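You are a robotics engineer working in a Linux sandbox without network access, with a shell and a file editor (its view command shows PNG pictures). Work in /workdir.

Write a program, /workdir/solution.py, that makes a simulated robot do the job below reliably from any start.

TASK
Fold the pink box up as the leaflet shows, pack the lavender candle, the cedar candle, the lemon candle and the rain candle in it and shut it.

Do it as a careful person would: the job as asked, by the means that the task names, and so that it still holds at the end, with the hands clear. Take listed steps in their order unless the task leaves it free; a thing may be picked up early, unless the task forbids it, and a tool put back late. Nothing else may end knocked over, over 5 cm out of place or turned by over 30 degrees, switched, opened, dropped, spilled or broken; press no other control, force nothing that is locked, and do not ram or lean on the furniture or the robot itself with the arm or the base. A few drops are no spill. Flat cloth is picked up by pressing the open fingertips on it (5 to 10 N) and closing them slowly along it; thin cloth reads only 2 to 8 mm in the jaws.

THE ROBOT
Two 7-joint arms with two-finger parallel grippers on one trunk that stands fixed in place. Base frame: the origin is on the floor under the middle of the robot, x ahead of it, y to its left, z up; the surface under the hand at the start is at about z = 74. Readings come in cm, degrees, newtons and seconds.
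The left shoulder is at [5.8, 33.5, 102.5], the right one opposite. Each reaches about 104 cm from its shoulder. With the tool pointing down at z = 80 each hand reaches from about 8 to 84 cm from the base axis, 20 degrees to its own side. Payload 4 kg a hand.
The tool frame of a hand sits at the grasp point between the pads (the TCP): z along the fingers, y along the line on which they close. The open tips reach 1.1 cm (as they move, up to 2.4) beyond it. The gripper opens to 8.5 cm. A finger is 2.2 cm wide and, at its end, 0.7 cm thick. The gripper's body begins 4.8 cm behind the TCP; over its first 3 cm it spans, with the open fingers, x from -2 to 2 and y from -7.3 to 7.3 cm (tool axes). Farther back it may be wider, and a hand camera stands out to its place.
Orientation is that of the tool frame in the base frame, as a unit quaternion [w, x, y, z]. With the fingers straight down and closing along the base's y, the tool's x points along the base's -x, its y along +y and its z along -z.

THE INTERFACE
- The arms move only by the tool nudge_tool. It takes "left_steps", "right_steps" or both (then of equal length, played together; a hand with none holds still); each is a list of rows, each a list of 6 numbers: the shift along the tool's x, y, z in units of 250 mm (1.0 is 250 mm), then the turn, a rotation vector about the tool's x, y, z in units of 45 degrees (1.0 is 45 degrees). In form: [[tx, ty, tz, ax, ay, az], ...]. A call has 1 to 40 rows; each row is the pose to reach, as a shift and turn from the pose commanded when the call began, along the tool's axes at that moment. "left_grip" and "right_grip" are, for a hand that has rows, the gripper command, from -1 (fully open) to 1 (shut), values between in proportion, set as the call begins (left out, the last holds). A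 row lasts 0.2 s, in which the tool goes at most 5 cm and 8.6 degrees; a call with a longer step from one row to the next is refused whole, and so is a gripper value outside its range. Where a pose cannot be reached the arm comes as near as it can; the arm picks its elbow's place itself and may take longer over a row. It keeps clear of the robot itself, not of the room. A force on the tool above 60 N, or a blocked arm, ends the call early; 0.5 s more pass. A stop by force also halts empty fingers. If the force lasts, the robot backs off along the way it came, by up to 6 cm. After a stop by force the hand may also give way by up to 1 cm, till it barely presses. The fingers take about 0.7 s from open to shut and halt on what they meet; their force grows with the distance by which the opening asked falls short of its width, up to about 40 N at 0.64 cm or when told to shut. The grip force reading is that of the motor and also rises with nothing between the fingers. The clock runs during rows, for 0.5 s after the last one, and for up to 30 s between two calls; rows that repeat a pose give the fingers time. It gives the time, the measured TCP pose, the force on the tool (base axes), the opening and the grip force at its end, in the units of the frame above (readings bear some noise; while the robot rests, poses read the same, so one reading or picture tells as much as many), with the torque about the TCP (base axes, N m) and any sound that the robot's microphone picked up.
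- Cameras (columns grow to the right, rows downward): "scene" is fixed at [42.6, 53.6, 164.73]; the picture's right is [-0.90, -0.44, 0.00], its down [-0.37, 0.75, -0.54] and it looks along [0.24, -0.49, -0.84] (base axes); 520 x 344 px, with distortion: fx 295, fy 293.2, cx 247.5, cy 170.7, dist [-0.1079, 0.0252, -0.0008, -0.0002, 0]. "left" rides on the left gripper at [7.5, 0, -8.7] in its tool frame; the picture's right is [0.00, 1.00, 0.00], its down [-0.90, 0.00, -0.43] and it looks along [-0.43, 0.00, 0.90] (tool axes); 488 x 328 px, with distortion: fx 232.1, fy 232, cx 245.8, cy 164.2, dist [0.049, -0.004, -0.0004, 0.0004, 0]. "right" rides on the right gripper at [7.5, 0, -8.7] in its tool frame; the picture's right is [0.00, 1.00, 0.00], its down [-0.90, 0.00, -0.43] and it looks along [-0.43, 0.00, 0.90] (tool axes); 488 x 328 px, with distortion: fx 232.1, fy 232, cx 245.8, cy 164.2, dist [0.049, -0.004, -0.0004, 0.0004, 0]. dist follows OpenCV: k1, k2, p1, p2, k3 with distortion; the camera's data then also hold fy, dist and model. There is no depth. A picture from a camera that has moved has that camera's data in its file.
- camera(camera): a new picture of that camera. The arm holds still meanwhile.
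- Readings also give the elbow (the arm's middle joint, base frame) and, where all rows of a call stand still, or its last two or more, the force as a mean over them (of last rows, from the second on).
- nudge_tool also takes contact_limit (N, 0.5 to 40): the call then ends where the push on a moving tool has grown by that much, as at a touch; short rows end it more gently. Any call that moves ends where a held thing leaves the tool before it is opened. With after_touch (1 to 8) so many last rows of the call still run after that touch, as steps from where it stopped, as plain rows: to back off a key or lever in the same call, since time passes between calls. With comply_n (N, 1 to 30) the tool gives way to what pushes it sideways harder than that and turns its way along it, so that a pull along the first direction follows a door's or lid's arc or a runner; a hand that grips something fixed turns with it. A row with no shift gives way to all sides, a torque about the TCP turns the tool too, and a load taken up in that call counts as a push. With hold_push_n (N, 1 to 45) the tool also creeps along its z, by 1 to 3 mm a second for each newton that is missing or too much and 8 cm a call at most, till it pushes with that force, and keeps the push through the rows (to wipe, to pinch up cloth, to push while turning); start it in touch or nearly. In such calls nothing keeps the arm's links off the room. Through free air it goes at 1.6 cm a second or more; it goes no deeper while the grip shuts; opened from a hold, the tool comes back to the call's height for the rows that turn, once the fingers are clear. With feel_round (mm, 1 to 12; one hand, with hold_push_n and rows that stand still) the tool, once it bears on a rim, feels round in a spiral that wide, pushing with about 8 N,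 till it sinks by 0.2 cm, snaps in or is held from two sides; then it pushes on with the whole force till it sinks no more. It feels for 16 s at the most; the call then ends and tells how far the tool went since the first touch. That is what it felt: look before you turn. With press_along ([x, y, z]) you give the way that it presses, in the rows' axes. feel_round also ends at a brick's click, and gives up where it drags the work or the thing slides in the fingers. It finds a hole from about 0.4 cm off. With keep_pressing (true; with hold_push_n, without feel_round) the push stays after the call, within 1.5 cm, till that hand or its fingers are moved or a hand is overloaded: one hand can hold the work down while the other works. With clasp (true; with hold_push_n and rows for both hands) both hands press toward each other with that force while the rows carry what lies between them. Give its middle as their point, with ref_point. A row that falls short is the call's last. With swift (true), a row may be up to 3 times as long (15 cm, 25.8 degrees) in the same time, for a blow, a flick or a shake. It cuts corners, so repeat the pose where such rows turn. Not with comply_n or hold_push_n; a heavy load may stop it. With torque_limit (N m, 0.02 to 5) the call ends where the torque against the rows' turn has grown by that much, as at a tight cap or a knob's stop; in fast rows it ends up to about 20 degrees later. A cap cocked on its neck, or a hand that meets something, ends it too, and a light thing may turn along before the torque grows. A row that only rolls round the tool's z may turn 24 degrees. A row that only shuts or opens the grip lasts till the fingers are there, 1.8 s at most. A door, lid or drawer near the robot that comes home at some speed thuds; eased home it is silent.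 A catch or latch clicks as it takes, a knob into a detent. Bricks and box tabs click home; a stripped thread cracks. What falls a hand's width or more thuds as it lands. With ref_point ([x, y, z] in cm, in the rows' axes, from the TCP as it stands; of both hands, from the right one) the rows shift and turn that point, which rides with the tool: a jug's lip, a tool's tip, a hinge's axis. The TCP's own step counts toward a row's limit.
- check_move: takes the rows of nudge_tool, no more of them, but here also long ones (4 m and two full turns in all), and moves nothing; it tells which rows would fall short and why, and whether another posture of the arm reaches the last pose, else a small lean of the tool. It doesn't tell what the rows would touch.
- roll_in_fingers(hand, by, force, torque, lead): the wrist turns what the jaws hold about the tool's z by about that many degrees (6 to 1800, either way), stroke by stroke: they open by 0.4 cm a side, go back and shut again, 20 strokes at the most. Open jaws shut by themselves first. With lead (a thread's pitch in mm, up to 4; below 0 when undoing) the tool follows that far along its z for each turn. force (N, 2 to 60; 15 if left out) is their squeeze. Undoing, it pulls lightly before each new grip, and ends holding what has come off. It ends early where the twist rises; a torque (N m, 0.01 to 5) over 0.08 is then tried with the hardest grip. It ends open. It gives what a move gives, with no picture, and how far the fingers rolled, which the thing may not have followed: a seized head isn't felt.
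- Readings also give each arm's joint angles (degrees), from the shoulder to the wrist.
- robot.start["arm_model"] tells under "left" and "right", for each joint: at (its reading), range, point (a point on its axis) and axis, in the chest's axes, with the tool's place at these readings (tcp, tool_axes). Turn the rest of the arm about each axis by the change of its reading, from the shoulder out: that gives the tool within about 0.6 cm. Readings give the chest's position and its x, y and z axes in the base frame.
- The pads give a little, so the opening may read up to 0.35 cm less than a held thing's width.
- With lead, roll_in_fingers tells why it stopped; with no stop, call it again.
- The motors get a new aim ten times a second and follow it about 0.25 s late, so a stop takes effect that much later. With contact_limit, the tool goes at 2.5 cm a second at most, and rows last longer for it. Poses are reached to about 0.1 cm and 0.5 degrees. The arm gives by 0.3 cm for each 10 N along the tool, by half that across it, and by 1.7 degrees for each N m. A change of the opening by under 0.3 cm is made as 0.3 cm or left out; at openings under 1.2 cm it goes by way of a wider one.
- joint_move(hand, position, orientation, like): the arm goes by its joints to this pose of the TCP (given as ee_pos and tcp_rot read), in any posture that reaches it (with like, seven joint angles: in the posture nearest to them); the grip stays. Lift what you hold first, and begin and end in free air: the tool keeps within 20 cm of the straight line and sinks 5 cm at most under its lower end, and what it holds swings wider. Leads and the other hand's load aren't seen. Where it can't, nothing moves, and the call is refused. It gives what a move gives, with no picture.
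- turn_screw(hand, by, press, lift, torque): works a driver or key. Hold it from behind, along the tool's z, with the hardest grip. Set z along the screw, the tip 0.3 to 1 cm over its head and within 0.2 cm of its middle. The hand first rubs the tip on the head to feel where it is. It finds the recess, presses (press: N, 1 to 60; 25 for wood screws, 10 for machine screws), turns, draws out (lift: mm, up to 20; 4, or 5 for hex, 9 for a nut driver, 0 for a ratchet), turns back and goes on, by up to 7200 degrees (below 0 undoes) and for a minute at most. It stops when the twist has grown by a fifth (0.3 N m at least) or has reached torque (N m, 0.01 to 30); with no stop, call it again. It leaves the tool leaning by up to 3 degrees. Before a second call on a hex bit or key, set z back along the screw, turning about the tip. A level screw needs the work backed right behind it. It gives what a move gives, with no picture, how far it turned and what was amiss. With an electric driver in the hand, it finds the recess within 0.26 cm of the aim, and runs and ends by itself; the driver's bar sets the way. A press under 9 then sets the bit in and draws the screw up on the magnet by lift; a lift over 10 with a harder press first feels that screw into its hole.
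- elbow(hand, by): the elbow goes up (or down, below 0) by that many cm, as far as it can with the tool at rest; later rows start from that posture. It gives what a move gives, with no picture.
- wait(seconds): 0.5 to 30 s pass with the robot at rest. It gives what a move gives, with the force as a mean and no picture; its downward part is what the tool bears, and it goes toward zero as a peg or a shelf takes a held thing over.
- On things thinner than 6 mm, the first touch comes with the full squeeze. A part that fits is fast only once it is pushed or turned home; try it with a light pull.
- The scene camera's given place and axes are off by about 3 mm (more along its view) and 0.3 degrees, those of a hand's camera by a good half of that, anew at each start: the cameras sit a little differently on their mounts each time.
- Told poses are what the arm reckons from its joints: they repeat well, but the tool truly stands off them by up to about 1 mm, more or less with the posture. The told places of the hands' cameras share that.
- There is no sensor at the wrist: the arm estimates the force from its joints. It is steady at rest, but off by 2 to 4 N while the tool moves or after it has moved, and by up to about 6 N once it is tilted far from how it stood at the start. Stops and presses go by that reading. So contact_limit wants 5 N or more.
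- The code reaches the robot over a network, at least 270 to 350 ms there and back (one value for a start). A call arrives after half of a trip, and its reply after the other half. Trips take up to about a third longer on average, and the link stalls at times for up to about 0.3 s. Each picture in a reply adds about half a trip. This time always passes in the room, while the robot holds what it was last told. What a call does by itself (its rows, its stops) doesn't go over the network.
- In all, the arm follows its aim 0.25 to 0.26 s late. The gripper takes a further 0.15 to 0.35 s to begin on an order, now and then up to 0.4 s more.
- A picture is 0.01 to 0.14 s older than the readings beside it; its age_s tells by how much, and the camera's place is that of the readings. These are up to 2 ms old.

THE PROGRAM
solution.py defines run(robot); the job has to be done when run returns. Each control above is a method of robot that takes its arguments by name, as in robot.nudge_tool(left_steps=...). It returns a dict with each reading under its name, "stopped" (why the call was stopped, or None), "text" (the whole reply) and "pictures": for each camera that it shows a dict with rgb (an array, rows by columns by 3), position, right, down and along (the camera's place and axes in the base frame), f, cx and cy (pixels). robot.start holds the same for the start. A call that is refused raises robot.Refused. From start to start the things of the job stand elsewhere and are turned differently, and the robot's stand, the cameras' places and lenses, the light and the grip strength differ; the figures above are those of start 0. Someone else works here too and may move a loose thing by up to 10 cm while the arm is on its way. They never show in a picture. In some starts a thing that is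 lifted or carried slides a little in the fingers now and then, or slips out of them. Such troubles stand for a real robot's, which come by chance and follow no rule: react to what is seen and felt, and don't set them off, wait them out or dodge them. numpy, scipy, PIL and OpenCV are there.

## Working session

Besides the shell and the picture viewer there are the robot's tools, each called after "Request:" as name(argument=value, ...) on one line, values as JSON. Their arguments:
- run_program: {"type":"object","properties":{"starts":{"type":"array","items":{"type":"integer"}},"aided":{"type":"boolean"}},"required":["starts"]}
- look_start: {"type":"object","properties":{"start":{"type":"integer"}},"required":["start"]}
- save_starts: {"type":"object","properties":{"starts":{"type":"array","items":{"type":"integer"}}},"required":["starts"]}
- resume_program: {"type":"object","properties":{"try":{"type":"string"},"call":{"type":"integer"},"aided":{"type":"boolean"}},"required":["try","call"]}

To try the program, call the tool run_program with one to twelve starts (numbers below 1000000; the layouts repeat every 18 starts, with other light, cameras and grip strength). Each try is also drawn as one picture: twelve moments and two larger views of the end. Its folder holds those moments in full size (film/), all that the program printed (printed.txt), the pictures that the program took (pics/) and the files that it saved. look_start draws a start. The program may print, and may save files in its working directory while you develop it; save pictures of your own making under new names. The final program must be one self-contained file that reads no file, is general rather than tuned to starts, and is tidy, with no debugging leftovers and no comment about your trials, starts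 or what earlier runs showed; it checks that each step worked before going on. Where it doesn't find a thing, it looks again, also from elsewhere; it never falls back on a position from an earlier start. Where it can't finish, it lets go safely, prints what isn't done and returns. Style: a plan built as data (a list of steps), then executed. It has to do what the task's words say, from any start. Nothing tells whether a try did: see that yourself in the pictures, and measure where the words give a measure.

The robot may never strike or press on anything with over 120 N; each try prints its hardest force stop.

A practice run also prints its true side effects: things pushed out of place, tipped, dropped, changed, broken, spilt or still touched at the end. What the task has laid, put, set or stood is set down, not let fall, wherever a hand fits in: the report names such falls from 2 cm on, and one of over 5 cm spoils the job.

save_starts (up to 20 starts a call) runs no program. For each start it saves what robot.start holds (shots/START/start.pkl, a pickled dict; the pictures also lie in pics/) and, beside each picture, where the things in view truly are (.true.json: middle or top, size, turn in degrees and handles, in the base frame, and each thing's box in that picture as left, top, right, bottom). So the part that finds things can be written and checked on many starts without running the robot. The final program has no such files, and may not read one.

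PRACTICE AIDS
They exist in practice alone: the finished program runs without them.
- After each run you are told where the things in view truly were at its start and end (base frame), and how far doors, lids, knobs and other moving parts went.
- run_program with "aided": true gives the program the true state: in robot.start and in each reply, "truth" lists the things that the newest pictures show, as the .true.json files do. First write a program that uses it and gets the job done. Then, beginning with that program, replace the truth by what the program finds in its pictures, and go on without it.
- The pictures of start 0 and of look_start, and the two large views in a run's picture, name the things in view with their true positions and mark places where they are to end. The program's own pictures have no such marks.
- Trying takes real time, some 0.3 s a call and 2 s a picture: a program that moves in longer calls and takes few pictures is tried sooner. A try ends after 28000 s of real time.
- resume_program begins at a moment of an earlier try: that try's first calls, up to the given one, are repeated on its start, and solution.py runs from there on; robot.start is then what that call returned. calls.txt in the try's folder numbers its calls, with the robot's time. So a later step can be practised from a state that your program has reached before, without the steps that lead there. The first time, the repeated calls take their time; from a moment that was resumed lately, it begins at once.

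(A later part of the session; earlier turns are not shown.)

```bash
cd /workdir; cat > my/lib0.py <<'E'
import numpy as np, cv2, pickle, json
from scipy.spatial.transform import Rotation as Rot, Slerp

def quat_R(q):
    return Rot.from_quat([q[1], q[2], q[3], q[0]]).as_matrix()
def R_quat(R):
    x,y,z,w = Rot.from_matrix(R).as_quat(); return [float(w),float(x),float(y),float(z)]
def unit(v):
    v=np.asarray(v,float); return v/np.linalg.norm(v)
def frame(z, y):
    z=unit(z); y=np.asarray(y,float); y=unit(y-z*(y@z)); return np.column_stack([np.cross(y,z),y,z])
def rot(axis,deg):
    return Rot.from_rotvec(unit(axis)*np.radians(deg)).as_matrix()

class Arms:
    def __init__(s, robot):
        s.r=robot; s.last=robot.start; s.cmd={}; s.n=0
        for h in ('left','right'): s.sync(h)
    def meas(s,h):
        return np.array(s.last[h+'_ee_pos'],float), quat_R(s.last[h+'_tcp_rot'])
    def sync(s,h): s.cmd[h]=s.meas(h)
    def path(s,h,ways,step=4.0,turn=8.0):
        out=[]; p,R=s.cmd[h]
        for q,Q in ways:
            q=np.asarray(q,float); rv=Rot.from_matrix(R.T@Q).as_rotvec()
            n=max(1,int(np.ceil(max(np.linalg.norm(q-p)/step,np.degrees(np.linalg.norm(rv))/turn))))
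            for i in range(1,n+1): out.append((p+(q-p)*i/n, R@Rot.from_rotvec(rv*i/n).as_matrix()))
            p,R=q,Q
        return out
    def rows(s,h,poses):
        p,R=s.cmd[h]
        return [[float(v) for v in np.r_[R.T@(q-p)/25, np.degrees(Rot.from_matrix(R.T@Q).as_rotvec())/45]] for q,Q in poses]
    def go(s,left=None,right=None,lg=None,rg=None,step=4.0,turn=8.0,**kw):
        P={}
        for h,w,g in (('left',left,lg),('right',right,rg)):
            if w is not None: P[h]=s.path(h,w,step,turn)
            elif g is not None: P[h]=[s.cmd[h]]*4
        n=max(len(v) for v in P.values())
        for h in P: P[h]=P[h]+[P[h][-1]]*(n-len(P[h]))
        for i in range(0,n,40):
            a={h+'_steps':s.rows(h,P[h][i:i+40]) for h in P}
            for h,g in (('left',lg),('right',rg)):
                if g is not None: a[h+'_grip']=float(np.clip(1-2*g/8.5,-1,1))
            s.last=s.r.nudge_tool(**a,**kw); s.n+=1
            for h in P: s.cmd[h]=P[h][i:i+40][-1]
            if s.last['stopped']:
                print('STOPPED',s.last['stopped'])
                for h in P: s.sync(h)
                break
        for h in P:
            p,R=s.meas(h); e=np.linalg.norm(p-s.cmd[h][0]); a=np.degrees(Rot.from_matrix(R.T@s.cmd[h][1]).magnitude())
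            if e>0.4 or a>2: print('off',h,round(e,2),round(a,1))
        return s.last
    def cam(s,c):
        r=s.r.camera(camera=c); s.n+=1; s.lastcam=r
        return r['pictures'][c]
E
cat > my/e1.py <<'E'
def run(robot):
    A=Arms(robot)
    D=frame([0,0,-1],[0,1,0])
    r=A.go(left=[([45,35,105],D)])
    print(r.keys()); print(r['text']); print(r['pictures'].keys())
    # look at the leaflet
    Rr=frame([0.5,0,-0.87],[0,1,0])
    Rr=rot([0,1,0],-35)@D
    for p in ([70,0,101],[76,8,97],[76,-8,97],[74,8,88],[74,-8,88]):
        A.go(right=[(p,Rr)]); A.cam('right')
    Rr=rot([0,1,0],25)@D
    for p in ([62,-20,97],[62,-6,97],[62,8,97],[62,18,88]):
        A.go(left=[([45,45,105],D)],right=[(p,Rr)]); A.cam('right')
    r=A.cam('scene')
    print(A.lastcam['text'])
    print(robot.check_move(right_steps=[[0,0,0.1,0,0,0],[0,0,0.1,0,0,3]]))
E
python3 -c "
import json
for s in range(3):
  print([t for t in json.load(open(f'/workdir/shots/{s}/pics/000_scene.true.json'))['things'] if 'leaf' in t['name']])
"
cat > my/proj.py <<'E'
import numpy as np, cv2
def ray(p,uv):
    K=np.array([[p['f'],0,p['cx']],[0,p.get('fy',p['f']),p['cy']],[0,0,1]])
    n=cv2.undistortPoints(np.array(uv,float).reshape(-1,1,2),K,np.array(p['dist'],float)).reshape(-1,2)
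    return n[:,:1]*np.array(p['right'])+n[:,1:]*np.array(p['down'])+np.array(p['along'])
def onz(p,uv,z):
    d=ray(p,uv); o=np.array(p['position']); return o+d*((z-o[2])/d[:,2:])
E
python3 -c "
import sys,json; sys.path.insert(0,'my')
from proj import *
p=json.load(open('shots/0/pics/000_scene.json'))
print(onz(p,[[110+390/5,30+750/5],[110+660/5,30+378/5],[110+180/5,30+655/5],[110+815/5,30+1090/5],[350,90]],74))
"
cat my/lib0.py my/e1.py > solution.py
```

```text
[]
[]
[]
[[ 86.19317621  13.93266281  74.        ]
 [ 85.78670475 -28.31301828  74.        ]
 [105.22530484  13.93845758  74.        ]
 [ 48.54592854  23.4543097   74.        ]
 [ 46.30957864 -59.7435394   74.        ]]
```

Request:
run_program(starts=[0], aided=true)

```text
start 0: the program ran to its end; ended at 27 s after 21 calls; force stops 0; side effects: none; picture: runs/002_start0/film.png
truly, at the start (base frame, cm): pink box middle [66.9, 6.4, 74.1], turned -179.0 degrees; lavender candle middle [66.6, 41.9, 75.7], turned 0.0 degrees; pink box inside top [66.9, 6.3, 74.3], turned -179.0 degrees; cedar candle middle [58.1, 38.6, 75.7], turned -152.0 degrees; lemon candle middle [62.7, -34.8, 75.7], turned -153.0 degrees; rain candle middle [74.3, -32.1, 75.7], turned 71.0 degrees; pink box right lid wing middle [57.5, -15.9, 74.1], turned to 0.0 degrees (shut 90.0, open 0.0); pink box right front ear middle [56.1, 17.6, 74.1], turned to -0.0 degrees (shut 90.0, open 0.0); pink box right back ear middle [56.3, -4.8, 74.1], turned to 0.0 degrees (shut 90.0, open 0.0); pink box lid middle [67.2, -15.5, 74.1], turned to 0.0 degrees (shut 90.0, open 0.0); pink box lid flap middle [67.3, -25.7, 74.1], turned to 0.0 degrees (shut 90.0, open 0.0); pink box inner wall middle [66.7, 23.4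, 74.1], turned to -0.0 degrees (shut 90.0, open 0.0); pink box back wall middle [67.0, -4.8, 74.1], turned to -0.0 degrees (shut 90.0, open 0.0); pink box wall top middle [66.8, 20.6, 74.1], turned to -0.0 degrees (shut 90.0, open 0.0); pink box front wall middle [66.8, 17.7, 74.1], turned to -0.0 degrees (shut 90.0, open 0.0); pink box right side middle [56.2, 6.3, 74.1], turned to -0.0 degrees (shut 90.0, open 0.0)
truly, at the end (base frame, cm): pink box middle [66.9, 6.4, 74.1], turned -179.0 degrees; lavender candle middle [66.6, 41.9, 75.7], turned 0.0 degrees; pink box inside top [66.9, 6.3, 74.3], turned -179.0 degrees; cedar candle middle [58.1, 38.6, 75.7], turned -152.0 degrees; lemon candle middle [62.7, -34.8, 75.7], turned -153.0 degrees; rain candle middle [74.3, -32.1, 75.7], turned 71.0 degrees; pink box back wall middle [67.0, -4.8, 74.1], turned to -0.0 degrees (shut 90.0, open 0.0); pink box right back ear middle [56.3, -4.8, 74.1], turned to 0.0 degrees (shut 90.0, open 0.0); pink box lid middle [67.2, -15.5, 74.1], turned to 0.0 degrees (shut 90.0, open 0.0); pink box right lid wing middle [57.5, -15.9, 74.1], turned to 0.0 degrees (shut 90.0, open 0.0); pink box left back ear middle [77.7, -4.6, 74.1], turned to 0.0 degrees (shut 90.0, open 0.0); pink box left lid wing middle [76.8, -15.7, 74.1], turned to 0.0 degrees (shut 90.0, open 0.0); pink box right side middle [56.2, 6.3, 74.1], turned to -0.0 degrees (shut 90.0, open 0.0); pink box lid flap middle [67.3, -25.7, 74.1], turned to 0.0 degrees (shut 90.0, open 0.0); pink box left side middle [77.6, 6.6, 74.1], turned to -0.0 degrees (shut 90.0, open 0.0); pink box front wall middle [66.8, 17.7, 74.1], turned to -0.0 degrees (shut 90.0, open 0.0)
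truly, parts that move: pink box right lid wing turns from 90 (shut) to 0 (open) degrees: 0 at the start, 0 to 0 on the way, 0 at the end; pink box right front ear turns from 90 (shut) to 0 (open) degrees: -0 at the start, -0 to -0 on the way, -0 at the end; pink box right back ear turns from 90 (shut) to 0 (open) degrees: 0 at the start, 0 to 0 on the way, 0 at the end; pink box lid turns from 90 (shut) to 0 (open) degrees: 0 at the start, 0 to 0 on the way, 0 at the end; pink box lid flap turns from 90 (shut) to 0 (open) degrees: 0 at the start, 0 to 0 on the way, 0 at the end; pink box inner wall turns from 90 (shut) to 0 (open) degrees: -0 at the start, -0 to -0 on the way, -0 at the end; pink box back wall turns from 90 (shut) to 0 (open) degrees: -0 at the start, -0 to -0 on the way, -0 at the end; pink box wall top turns from 90 (shut) to 0 (open) degrees: -0 at the start, -0 to -0 on the way, -0 at the end
], 'yaw': 0.0, 'tilt': 0, 'foot_top_z': [74.0, 77.4]}, {'name': 'pink box inside', 'top': [66.9, 6.3, 74.3], 'size': [13.6, 13.6], 'yaw': -179.0}, {'name': 'cedar candle', 'centre': [58.1, 38.6, 75.7], 'size': [5.1, 5.1, 3.4], 'yaw': -152.0, 'tilt': 0, 'foot_top_z': [74.0, 77.4]}, {'name': 'lemon candle', 'centre': [62.7, -34.8, 75.7], 'size': [5.1, 5.1, 3.4], 'yaw': -153.0, 'tilt': 0, 'foot_top_z': [74.0, 77.4]}, {'name': 'rain candle', 'centre': [74.3, -32.1, 75.7], 'size': [5.1, 5.1, 3.4], 'yaw': 71.0, 'tilt': 0, 'foot_top_z': [74.0, 77.4]}, {'name': 'pink box back wall', 'centre': [67.0, -4.8, 74.1], 'moves': 'turns', 'axis': [-1.0, -0.01, 0.0], 'pivot': [67.0, -2.2, 74.1], 'now': -0.0, 'shut_open': [90.0, 0.0]}, {'name': 'pink box right back ear', 'centre': [56.3, -4.8, 74.1], 'handles': [[56.8, -7.0, 74.1]], 'moves': 'turns', 'axis': [-1.0, -0.01, 0.0], 'pivot':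 [56.2, -2.0, 74.1], 'now': 0.0, 'shut_open': [90.0, 0.0]}, {'name': 'pink box lid', 'centre': [67.2, -15.5, 74.1], 'moves': 'turns', 'axis': [-1.0, -0.01, 0.0], 'pivot': [67.1, -7.3, 74.1], 'now': 0.0, 'shut_open': [90.0, 0.0]}, {'name': 'pink box right lid wing', 'centre': [57.5, -15.9, 74.1], 'handles': [[56.0, -17.1, 74.1]], 'moves': 'turns', 'axis': [-0.01, 1.0, 0.0], 'pivot': [59.5, -15.6, 74.1], 'now': 0.0, 'shut_open': [90.0, 0.0]}, {'name': 'pink box left back ear', 'centre': [77.7, -4.6, 74.1], 'handles': [[76.7, -6.8, 74.1]], 'moves': 'turns', 'axis': [-1.0, -0.01, 0.0], 'pivot': [77.8, -1.8, 74.1], 'now': 0.0, 'shut_open': [90.0, 0.0]}, {'name': 'pink box left lid wing', 'centre': [76.8, -15.7, 74.1], 'handles': [[78.4, -16.9, 74.1]], 'moves': 'turns', 'axis': [0.01, -1.0, 0.0], 'pivot': [74.9, -15.4, 74.1], 'now': 0.0, 'shut_open': [90.0, 0.0]}, {'name': 'pink box right side', 'centre': [56.2, 6.3, 74.1], 'moves': 'turns', 'axis': [-0.01, 1.0, 0.0], 'pivot': [58.8, 6.4, 74.1], 'now': -0.0, 'shut_open': [90.0, 0.0]}, {'name': 'pink box lid flap', 'centre': [67.3, -25.7, 74.1], 'handles': [[67.3, -27.1, 74.1]], 'moves': 'turns', 'axis': [-1.0, -0.01, 0.0], 'pivot': [67.2, -23.6, 74.1], 'now': 0.0, 'shut_open': [90.0, 0.0]}, {'name': 'pink box left side', 'centre': [77.6, 6.6, 74.1], 'moves': 'turns', 'axis': [0.01, -1.0, 0.0], 'pivot': [75.1, 6.5, 74.1], 'now': -0.0, 'shut_open': [90.0, 0.0]}, {'name': 'pink box front wall', 'centre': [66.8, 17.7, 74.1], 'moves': 'turns', 'axis': [1.0, 0.01, 0.0], 'pivot': [66.8, 15.1, 74.1], 'now': -0.0, 'shut_open': [90.0, 0.0]}], 'pictures': {}}
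```

```bash
cd /workdir; ls runs/002_start0 runs/002_start0/pics; cat runs/002_start0/calls.txt; cut -c1-600 runs/002_start0/printed.txt
```

```text
runs/002_start0:
calls.txt
film
film.png
pics
printed.txt
solution.py

runs/002_start0/pics:
000_left.json
000_left.png
000_right.json
000_right.png
000_scene.json
000_scene.png
003_right.json
003_right.png
006_right.json
006_right.png
008_right.json
008_right.png
011_right.json
011_right.png
013_right.json
013_right.png
016_right.json
016_right.png
018_right.json
018_right.png
020_right.json
020_right.png
023_right.json
023_right.png
024_scene.json
024_scene.png
1 2.0 s nudge_tool
2 4.2 s nudge_tool
3 4.5 s camera
4 6.8 s nudge_tool
5 7.2 s camera
6 9.7 s nudge_tool
7 10.0 s camera
8 12.7 s nudge_tool
9 13.1 s camera
10 15.6 s nudge_tool
11 15.9 s camera
12 20.1 s nudge_tool
13 20.4 s camera
14 21.9 s nudge_tool
15 22.3 s camera
16 23.6 s nudge_tool
17 23.9 s camera
18 25.5 s nudge_tool
19 25.8 s camera
20 26.3 s camera
21 26.8 s check_move
dict_keys(['stopped', 'text', 't', 'left_ee_pos', 'left_tcp_rot', 'left_contact_force', 'left_ft_torque', 'left_width', 'left_gripper_force', 'left_joint angles', 'left_elbow', 'right_ee_pos', 'right_tcp_rot', 'right_contact_force', 'right_ft_torque', 'right_width', 'right_gripper_force', 'right_joint angles', 'right_elbow', "left joints allow a turn about the tool's z of", 'chest position', 'chest axes', 'truth', 'pictures'])
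t: 2.0
left_ee_pos: [44.99, 34.99, 105.0]
left_tcp_rot: [0.001, 0.0, 1.0, 0.0]
left_contact_force: [0.3, -0.1, -0.6]
left_ft_torque: [0.06, 0.13, 0.06]
left_width: 8.52
left_gripper_force: 0.0
left_joint angles: [-34.1, 15.7, -40.5, 91.5, 10.4, 76.6, 172.2]
left_elbow: [14.7, 39.71, 143.11]
right_ee_pos: [51.5, -17.32, 100.15]
right_tcp_rot: [0.001, 0.0, 1.0, 0.0]
right_contact_force: [0.0, -0.1, -0.7]
right_ft_torque: [0.07, 0.02, 0.0]
right_width: 8.52
right_gripper_force: 0.0
right_joint angles: [-8.9, 33.0, -47.4, 80.7, 24.3, 76.7, 140.7]
right_elbow: [28.11, -37.21, 138.01]
left joints allow a turn about the tool's z of: [50.0, -360.0]
chest position: [-0.0, 0.0, 102.48]
chest axes: [[1.0, 0.0, 0.0], [0.0, 1.0, 0.0], [0.0, 0.0, 1.0]]
dict_keys([])
off right 1.12 4.6
off right 9.88 5.5
off right 22.64 5.8
off right 26.83 5.8
taken
{'stopped': None, 'text': 'every row is in reach', 'every row is in reach': '', 'truth': [{'name': 'pink box', 'centre': [66.9, 6.4, 74.1], 'size': [16.3, 17.3, 0.3], 'yaw': -179.0, 'tilt': 0, 'foot_top_z': [74.0, 74.3]}, {'name': 'lavender candle', 'centre': [66.6, 41.9, 75.7], 'size': [5.1, 5.1, 3.4], 'yaw': 0.0, 'tilt': 0, 'foot_top_z': [74.0, 77.4]}, {'name': 'pink box inside', 'top': [66.9, 6.3, 74.3], 'size': [13.6, 13.6], 'yaw': -179.0}, {'name': 'cedar candle', 'centre': [58.1, 38.6, 75.7], 'size': [5.1, 5.1, 3.4], 'yaw': -152.0, 'tilt': 0, 'foot_top_z': [74.0, 77.4]}, {'name': 'lemon 
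```

View /workdir/runs/002_start0/film.png

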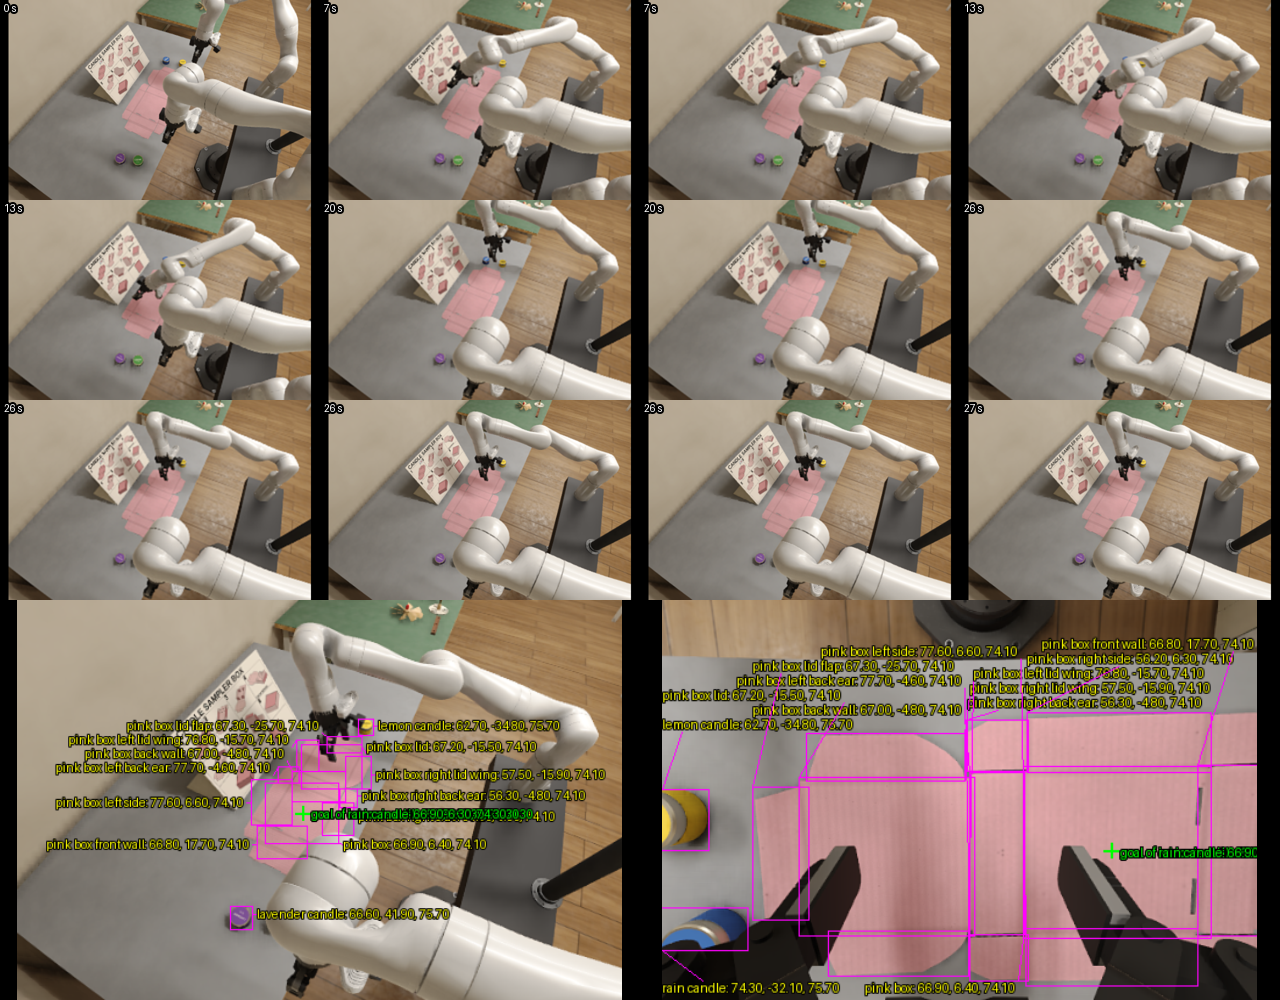

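```bash
cd /workdir; python3 -c "
from PIL import Image
d='runs/002_start0/pics/'
for n in ('003','006','008','011','013'):
    Image.open(d+n+'_right.png').rotate(180).resize((1464,984),Image.LANCZOS).save(f'my/l{n}.png')
"
```

```text
(no output)
```

View /workdir/my/l006.png

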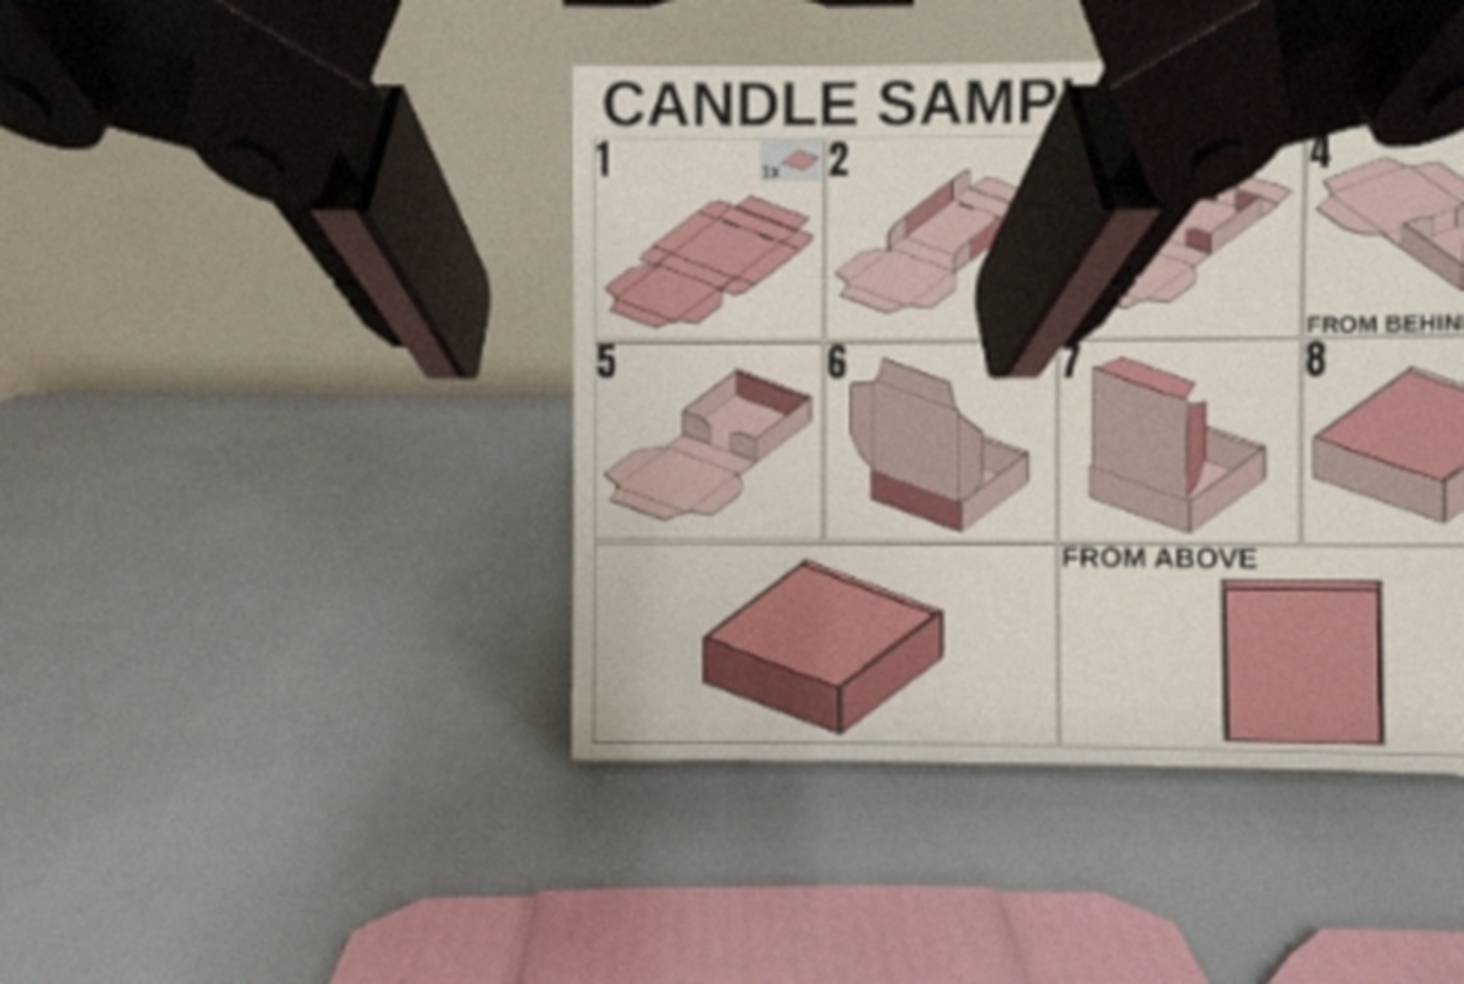

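View /workdir/my/l008.png

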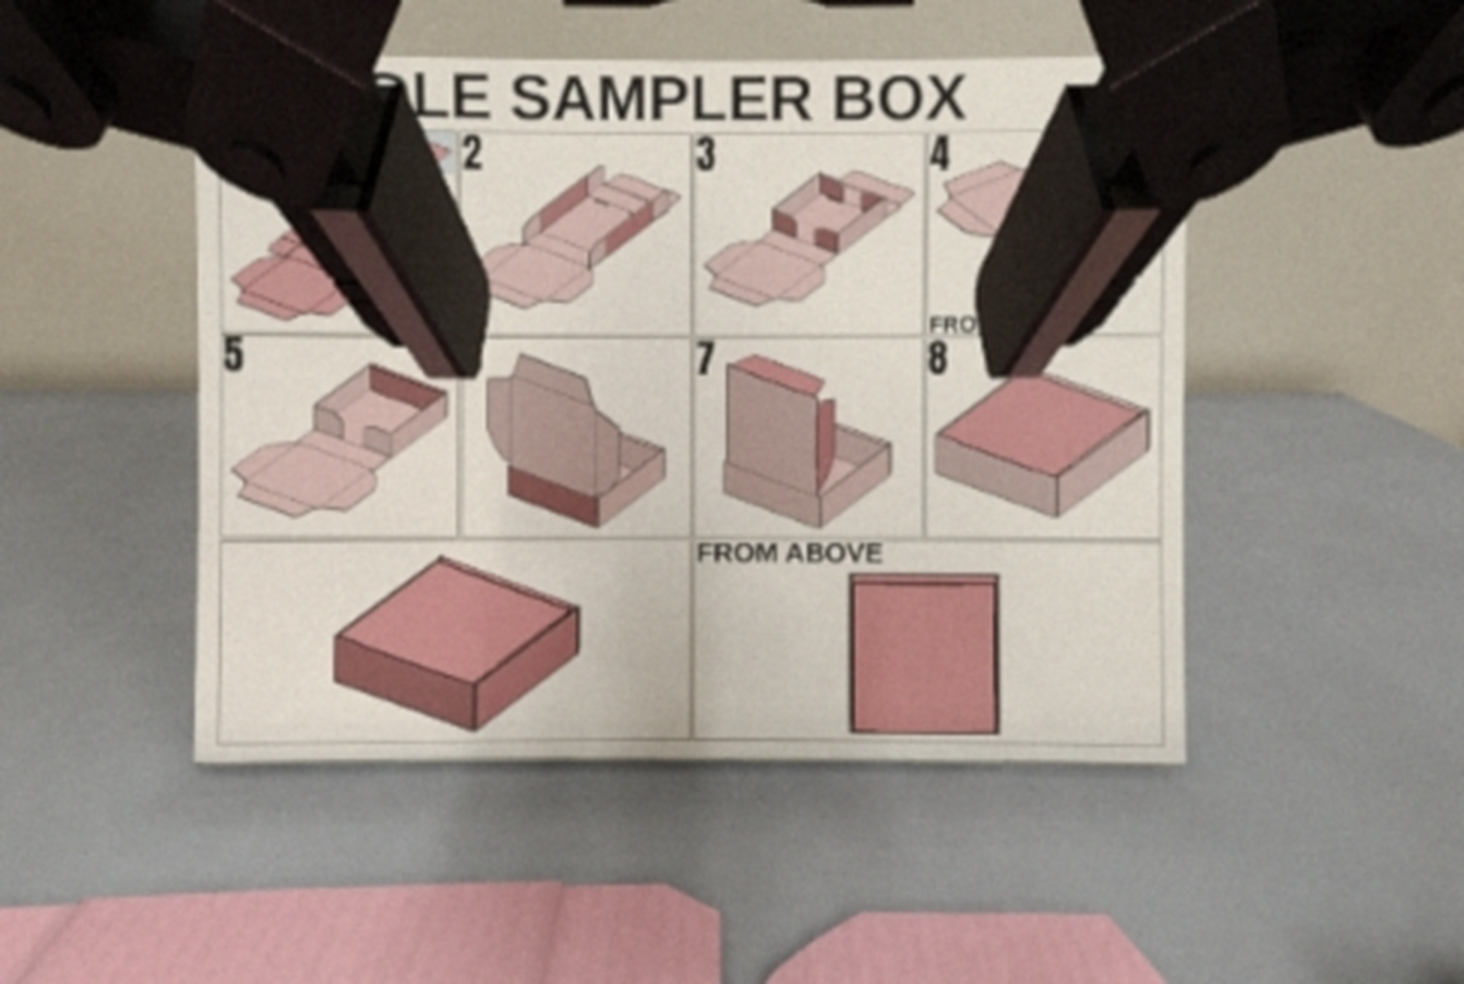

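```bash
cd /workdir; cat >> my/proj.py <<'E'
def project(p,P):
    P=np.asarray(P,float); sh=P.shape[:-1]; d=P.reshape(-1,3)-np.array(p['position'])
    z=d@np.array(p['along']); x=d@np.array(p['right'])/z; y=d@np.array(p['down'])/z
    k1,k2,p1,p2,k3=p['dist']; r=x*x+y*y; f=1+k1*r+k2*r*r+k3*r**3
    u=p['f']*(x*f+2*p1*x*y+p2*(r+2*x*x))+p['cx']; v=p.get('fy',p['f'])*(y*f+p1*(r+2*y*y)+2*p2*x*y)+p['cy']
    bad=(z<=0)|(r>2.5); u[bad]=-1e4
    return np.stack([u,v],-1).reshape(*sh,2)
def load(path):
    import json
    p=json.load(open(path+'.json')); p['rgb']=cv2.imread(path+'.png')[...,::-1].copy(); return p
def ortho(p,c,yaw,xr,yr,z,res=30):
    a=np.radians(yaw); ex=np.array([np.cos(a),np.sin(a)]); ey=np.array([-np.sin(a),np.cos(a)])
    X,Y=np.meshgrid(np.arange(xr[1],xr[0],-1/res),np.arange(yr[1],yr[0],-1/res),indexing='ij')
    P=np.dstack([np.array(c[:2])+X[...,None]*ex+Y[...,None]*ey,np.full(X.shape,z)])
    uv=project(p,P).astype(np.float32)
    return cv2.remap(p['rgb'],uv[...,0],uv[...,1],cv2.INTER_CUBIC)
E
python3 -c "
import sys; sys.path.insert(0,'my')
from proj import *
ims=[]
for n in ('020','023'):
    p=load(f'runs/002_start0/pics/{n}_right')
    o=ortho(p,[66.9,6.4],0.8,(-15,15),(-37,22),74.2,26)[...,::-1].copy()
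    for y in range(-35,22,5): cv2.putText(o,str(y),(int((22-y)*26),15),0,0.5,(0,0,0)); cv2.line(o,(int((22-y)*26),0),(int((22-y)*26),25),(0,0,0))
    for x in range(-10,15,5): cv2.putText(o,str(x),(5,int((15-x)*26)),0,0.5,(0,255,0)); cv2.line(o,(0,int((15-x)*26)),(25,int((15-x)*26)),(0,255,0))
    ims.append(o)
cv2.imwrite('my/z.png',np.vstack(ims))
"
```

```text
(no output)
```

View /workdir/my/z.png

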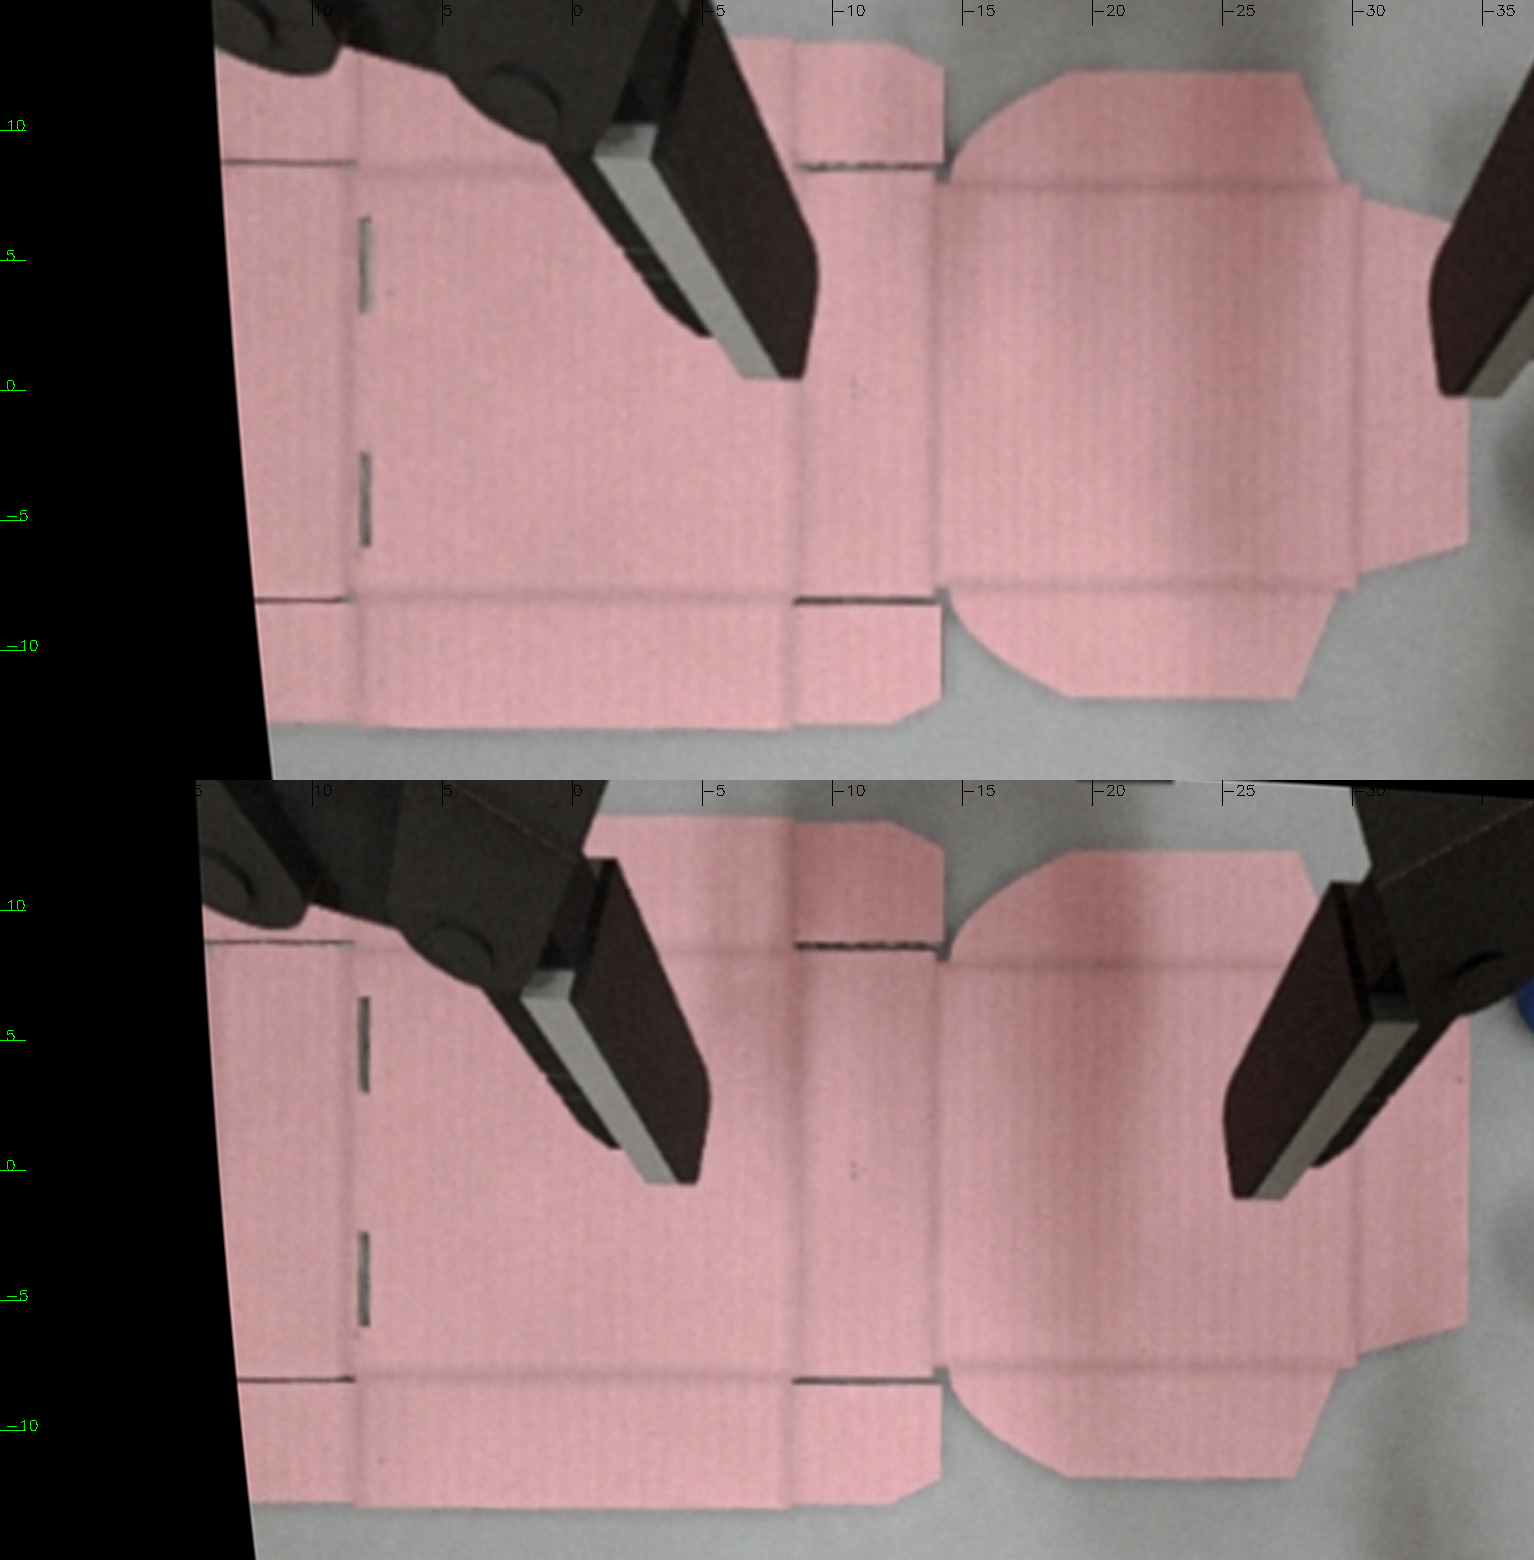

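```bash
cd /workdir; cat >> my/lib0.py <<'E'

def tip_len(w):
    return 1.1+np.sqrt(5.75**2-(3.7-(8.54-w)/2)**2)-4.4
SHORT={'right side':'nS','left side':'fS','right front ear':'nFE','left front ear':'fFE','right back ear':'nBE','left back ear':'fBE','front wall':'FW','wall top':'WT','inner wall':'IW','back wall':'BW','lid':'LID','lid flap':'FLAP','right lid wing':'nW','left lid wing':'fW'}
def tr(r):
    return {t['name']:t for t in r.get('truth',[])}
def show(A,tag='',r=None):
    r=r or A.last; T=tr(r)
    s=' '.join(f"{SHORT[n[9:]]}={t['now']:.0f}" for n,t in T.items() if 'now' in t)
    b=T.get('pink box')
    f=lambda v:'['+' '.join(f'{x:.1f}' for x in v)+']'
    L=A.last
    print(f"#{A.n} {tag}: L{f(L['left_ee_pos'])} F{f(L['left_contact_force'])} R{f(L['right_ee_pos'])} F{f(L['right_contact_force'])} | box {(b['centre'],b['yaw'],b['tilt']) if b else None} {s}", [l for l in L['text'].split('\n') if 'sound' in l or 'hear' in l])
class Box:
    def __init__(s,c,yaw,z=74.0):
        s.o=np.array([c[0],c[1],z]); s.R=rot([0,0,1],yaw)
    def p(s,x,y,z): return s.o+s.R@np.array([x,y,z],float)
    def tip(s,xyz,R,w=0,off=(0,0)):
        Q=s.R@R
        return (s.p(*xyz)-Q@np.array([off[0],off[1],tip_len(w)]),Q)
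def true_box(r):
    T=tr(r); b=T['pink box']; return Box(b['centre'],b['yaw']+180)
D=frame([0,0,-1],[0,1,0])
X,Y,Z=np.eye(3)
E
cat > my/e2.py <<'E'
def run(robot):
    A=Arms(robot)
    B=Box([66.9,6.4],0.8)
    RL=rot(X,-35)@rot(Y,-10)@D
    A.go(left=[B.tip((0,4,10),RL),B.tip((0,4,1.5),RL)],right=[B.tip((-14.8,-3,8),D),B.tip((-14.8,-3,1),D)],lg=0,rg=0); show(A,'above')
    A.go(left=[B.tip((0,4,-0.5),RL)],step=0.2,contact_limit=10); show(A,'hold'); print(A.last['text'])
    A.go(right=[B.tip((-14.8,-3,-0.5),D)],step=0.1,contact_limit=6); show(A,'table'); print(A.last['text'])
    A.cam('scene'); A.cam('right'); A.cam('left')
    A.go(right=[B.tip((-14.8,-3,0.05),D)]); show(A,'z')
    for x in (-14.5,-14.4,-14.3,-14.2,-14.1):
        A.go(right=[B.tip((x,-3,0.05),D)]); show(A,f'x{x}')
    for a in (3,6,10,15,20,30,45,60):
        r=4.85
        A.go(right=[B.tip((-8.15-1.1-r*np.cos(np.radians(a)),-3,0.05+r*np.sin(np.radians(a))*0.9),D)],step=0.3); show(A,f'a{a}')
    A.cam('scene'); A.cam('right')
    for a in (30,60,90,110):
        r=3.0
        xx=-8.15-1.1-0.13-r/np.tan(np.radians(a)) if a<=90 else -8.15-1.1-0.13-r/np.tan(np.radians(a))
        if a==30: continue
        A.go(right=[B.tip((xx,-3,3.0),D)],step=0.5); show(A,f'push {a}')
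        A.go(right=[B.tip((-16,-3,3.0),D)],step=2); show(A,f'released')
        A.last=robot.wait(seconds=5); show(A,'5s')
    A.cam('scene'); A.cam('right')
E
cat my/lib0.py my/e2.py > solution.py
```

```text
(no output)
```

Request:
run_program(starts=[0], aided=true)

```text
start 0: the program ran to its end; ended at 60 s after 33 calls; force stops 0; side effects: sampler is still touched; picture: runs/003_start0/film.png
truly, at the start (base frame, cm): pink box middle [66.9, 6.4, 74.1], turned -179.0 degrees; lavender candle middle [66.6, 41.9, 75.7], turned 0.0 degrees; pink box inside top [66.9, 6.3, 74.3], turned -179.0 degrees; cedar candle middle [58.1, 38.6, 75.7], turned -152.0 degrees; lemon candle middle [62.7, -34.8, 75.7], turned -153.0 degrees; rain candle middle [74.3, -32.1, 75.7], turned 71.0 degrees; pink box right lid wing middle [57.5, -15.9, 74.1], turned to 0.0 degrees (shut 90.0, open 0.0); pink box right front ear middle [56.1, 17.6, 74.1], turned to -0.0 degrees (shut 90.0, open 0.0); pink box right back ear middle [56.3, -4.8, 74.1], turned to 0.0 degrees (shut 90.0, open 0.0); pink box lid middle [67.2, -15.5, 74.1], turned to 0.0 degrees (shut 90.0, open 0.0); pink box lid flap middle [67.3, -25.7, 74.1], turned to 0.0 degrees (shut 90.0, open 0.0); pink box inner wall middle [66.7, 23.4, 74.1], turned to -0.0 degrees (shut 90.0, open 0.0); pink box back wall middle [67.0, -4.8, 74.1], turned to -0.0 degrees (shut 90.0, open 0.0); pink box wall top middle [66.8, 20.6, 74.1], turned to -0.0 degrees (shut 90.0, open 0.0); pink box front wall middle [66.8, 17.7, 74.1], turned to -0.0 degrees (shut 90.0, open 0.0); pink box right side middle [56.2, 6.3, 74.1], turned to -0.0 degrees (shut 90.0, open 0.0)
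truly, at the end (base frame, cm): pink box middle [67.1, 6.5, 74.1], turned -179.0 degrees; lavender candle middle [66.6, 41.9, 75.7], turned 0.0 degrees; pink box inside top [67.1, 6.3, 74.3], turned -179.0 degrees; cedar candle middle [58.1, 38.6, 75.7], turned -152.0 degrees; rain candle middle [74.3, -32.1, 75.7], turned 71.0 degrees; pink box front wall middle [66.9, 17.7, 74.2], turned to 0.0 degrees (shut 90.0, open 0.0); pink box right side middle [56.4, 6.3, 74.2], turned to 0.4 degrees (shut 90.0, open 0.0); pink box wall top middle [66.9, 20.6, 74.2], turned to -0.0 degrees (shut 90.0, open 0.0); pink box right back ear middle [56.6, -4.9, 74.2], turned to 0.0 degrees (shut 90.0, open 0.0); pink box right front ear middle [56.2, 17.5, 74.2], turned to 0.0 degrees (shut 90.0, open 0.0); pink box inner wall middle [66.8, 23.4, 74.2], turned to -0.0 degrees (shut 90.0, open 0.0); pink box left side middle [77.8, 6.7, 74.1], turned to -0.0 degrees (shut 90.0, open 0.0); pink box left front ear middle [77.6, 17.9, 74.2], turned to 0.0 degrees (shut 90.0, open 0.0); pink box back wall middle [67.3, -4.7, 74.1], turned to -0.0 degrees (shut 90.0, open 0.0); pink box left back ear middle [78.0, -4.5, 74.1], turned to -0.0 degrees (shut 90.0, open 0.0); pink box right lid wing middle [57.8, -15.9, 74.2], turned to 0.0 degrees (shut 90.0, open 0.0)
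truly, parts that move: pink box right lid wing turns from 90 (shut) to 0 (open) degrees: 0 at the start, 0 to 0 on the way, 0 at the end; pink box right front ear turns from 90 (shut) to 0 (open) degrees: -0 at the start, -0 to -0 on the way, 0 at the end; pink box right back ear turns from 90 (shut) to 0 (open) degrees: 0 at the start, 0 to 0 on the way, 0 at the end; pink box lid turns from 90 (shut) to 0 (open) degrees: 0 at the start, 0 to 0 on the way, 0 at the end; pink box lid flap turns from 90 (shut) to 0 (open) degrees: 0 at the start, 0 to 0 on the way, 0 at the end; pink box inner wall turns from 90 (shut) to 0 (open) degrees: -0 at the start, -0 to -0 on the way, -0 at the end; pink box back wall turns from 90 (shut) to 0 (open) degrees: -0 at the start, -0 to -0 on the way, -0 at the end; pink box wall top turns from 90 (shut) to 0 (open) degrees: -0 at the start, -0 to -0 on the way, -0 at the end
76.6] F[-1.4 2.9 -0.5] R[53.0 3.2 77.6] F[-1.7 0.5 -0.6] | box ([67.1, 6.5, 74.1], -179.0, 0) nS=0 FW=0 WT=-0 nBE=0 nFE=0 IW=-0 fS=0 fFE=0 BW=-0 nW=0 []
#17 a20: L[66.4 11.8 76.6] F[-1.4 2.9 -0.5] R[53.1 3.2 78.0] F[-1.9 0.7 -0.3] | box ([67.1, 6.5, 74.1], -179.0, 0) nS=0 FW=0 WT=-0 nBE=0 nFE=0 IW=-0 fS=0 fFE=0 BW=-0 nW=0 []
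#18 a30: L[66.4 11.8 76.6] F[-1.4 3.0 -0.6] R[53.5 3.2 78.6] F[-0.7 -0.2 -0.9] | box ([67.1, 6.5, 74.1], -179.0, 0) nS=0 FW=0 WT=-0 nBE=0 nFE=0 IW=-0 fS=0 fFE=0 BW=-0 nW=0 []
#19 a45: L[66.4 11.8 76.6] F[-1.4 3.0 -0.5] R[54.3 3.2 79.6] F[-0.6 1.9 -1.6] | box ([67.1, 6.5, 74.1], -179.0, 0) FW=0 nS=0 WT=-0 nBE=0 nFE=0 IW=-0 fS=0 fFE=0 BW=-0 fBE=0 []
#20 a60: L[66.4 11.8 76.6] F[-1.4 2.9 -0.5] R[55.3 3.2 80.3] F[-0.1 -0.1 -1.0] | box ([67.1, 6.5, 74.1], -179.0, 0) FW=0 nS=0 WT=-0 nBE=0 nFE=0 IW=-0 fS=0 fFE=0 BW=-0 fBE=0 []
#23 push 60: L[66.4 11.8 76.6] F[-1.5 3.0 -0.5] R[55.8 3.2 79.3] F[0.2 0.2 -0.7] | box ([67.1, 6.5, 74.1], -179.0, 0) nS=0 FW=0 WT=-0 nBE=0 nFE=0 IW=-0 fS=0 fFE=0 BW=-0 nW=0 fBE=0 []
#24 released: L[66.4 11.8 76.6] F[-1.2 3.0 -0.4] R[51.0 3.1 79.3] F[-0.1 -0.5 -0.6] | box ([67.1, 6.5, 74.1], -179.0, 0) FW=0 nS=0 WT=-0 nBE=0 nFE=0 IW=-0 fS=0 fFE=0 BW=-0 fBE=0 nW=0 []
#24 5s: L[66.4 11.8 76.6] F[-1.5 2.9 -0.4] R[51.0 3.2 79.4] F[-0.1 -0.3 -0.6] | box ([67.1, 6.5, 74.1], -179.0, 0) FW=0 nS=0 WT=-0 nBE=0 nFE=0 IW=-0 fS=0 fFE=0 BW=-0 fBE=0 nW=0 []
#25 push 90: L[66.4 11.8 76.6] F[-1.5 3.0 -0.5] R[57.5 3.2 79.3] F[-1.6 0.1 0.5] | box ([67.1, 6.5, 74.1], -179.0, 0) nS=0 FW=0 WT=-0 nBE=0 nFE=0 IW=-0 fS=-0 fFE=0 BW=-0 nW=0 fBE=0 []
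#26 released: L[66.4 11.8 76.6] F[-1.4 3.0 -0.4] R[51.0 3.1 79.4] F[1.1 2.0 0.7] | box ([67.1, 6.5, 74.1], -179.0, 0) FW=0 nS=0 WT=-0 nBE=0 nFE=0 IW=-0 fS=-0 fFE=0 BW=-0 fBE=0 nW=0 []
#26 5s: L[66.4 11.8 76.6] F[-1.5 3.0 -0.5] R[51.0 3.1 79.4] F[1.2 2.4 0.6] | box ([67.1, 6.5, 74.1], -179.0, 0) FW=0 nS=0 WT=-0 nBE=0 nFE=0 IW=-0 fS=-0 fFE=0 BW=-0 fBE=0 nW=0 []
#27 push 110: L[66.4 11.8 76.6] F[-1.6 2.9 -0.5] R[58.6 3.3 79.4] F[-0.3 0.2 -0.4] | box ([67.1, 6.5, 74.1], -179.0, 0) nS=0 FW=0 WT=-0 nBE=0 nFE=0 IW=-0 fS=-0 BW=-0 fFE=0 nW=0 fBE=-0 []
#28 released: L[66.4 11.8 76.6] F[-1.3 3.0 -0.5] R[51.0 3.1 79.4] F[1.5 1.3 -0.4] | box ([67.1, 6.5, 74.1], -179.0, 0) FW=0 nS=0 WT=-0 nBE=0 nFE=0 IW=-0 fS=-0 fFE=0 BW=-0 fBE=0 nW=0 []
#28 5s: L[66.4 11.8 76.6] F[-1.4 2.9 -0.5] R[51.0 3.1 79.4] F[1.7 1.6 -0.6] | box ([67.1, 6.5, 74.1], -179.0, 0) FW=0 nS=0 WT=-0 nBE=0 nFE=0 IW=-0 fS=-0 fFE=0 BW=-0 fBE=-0 nW=0 []
```

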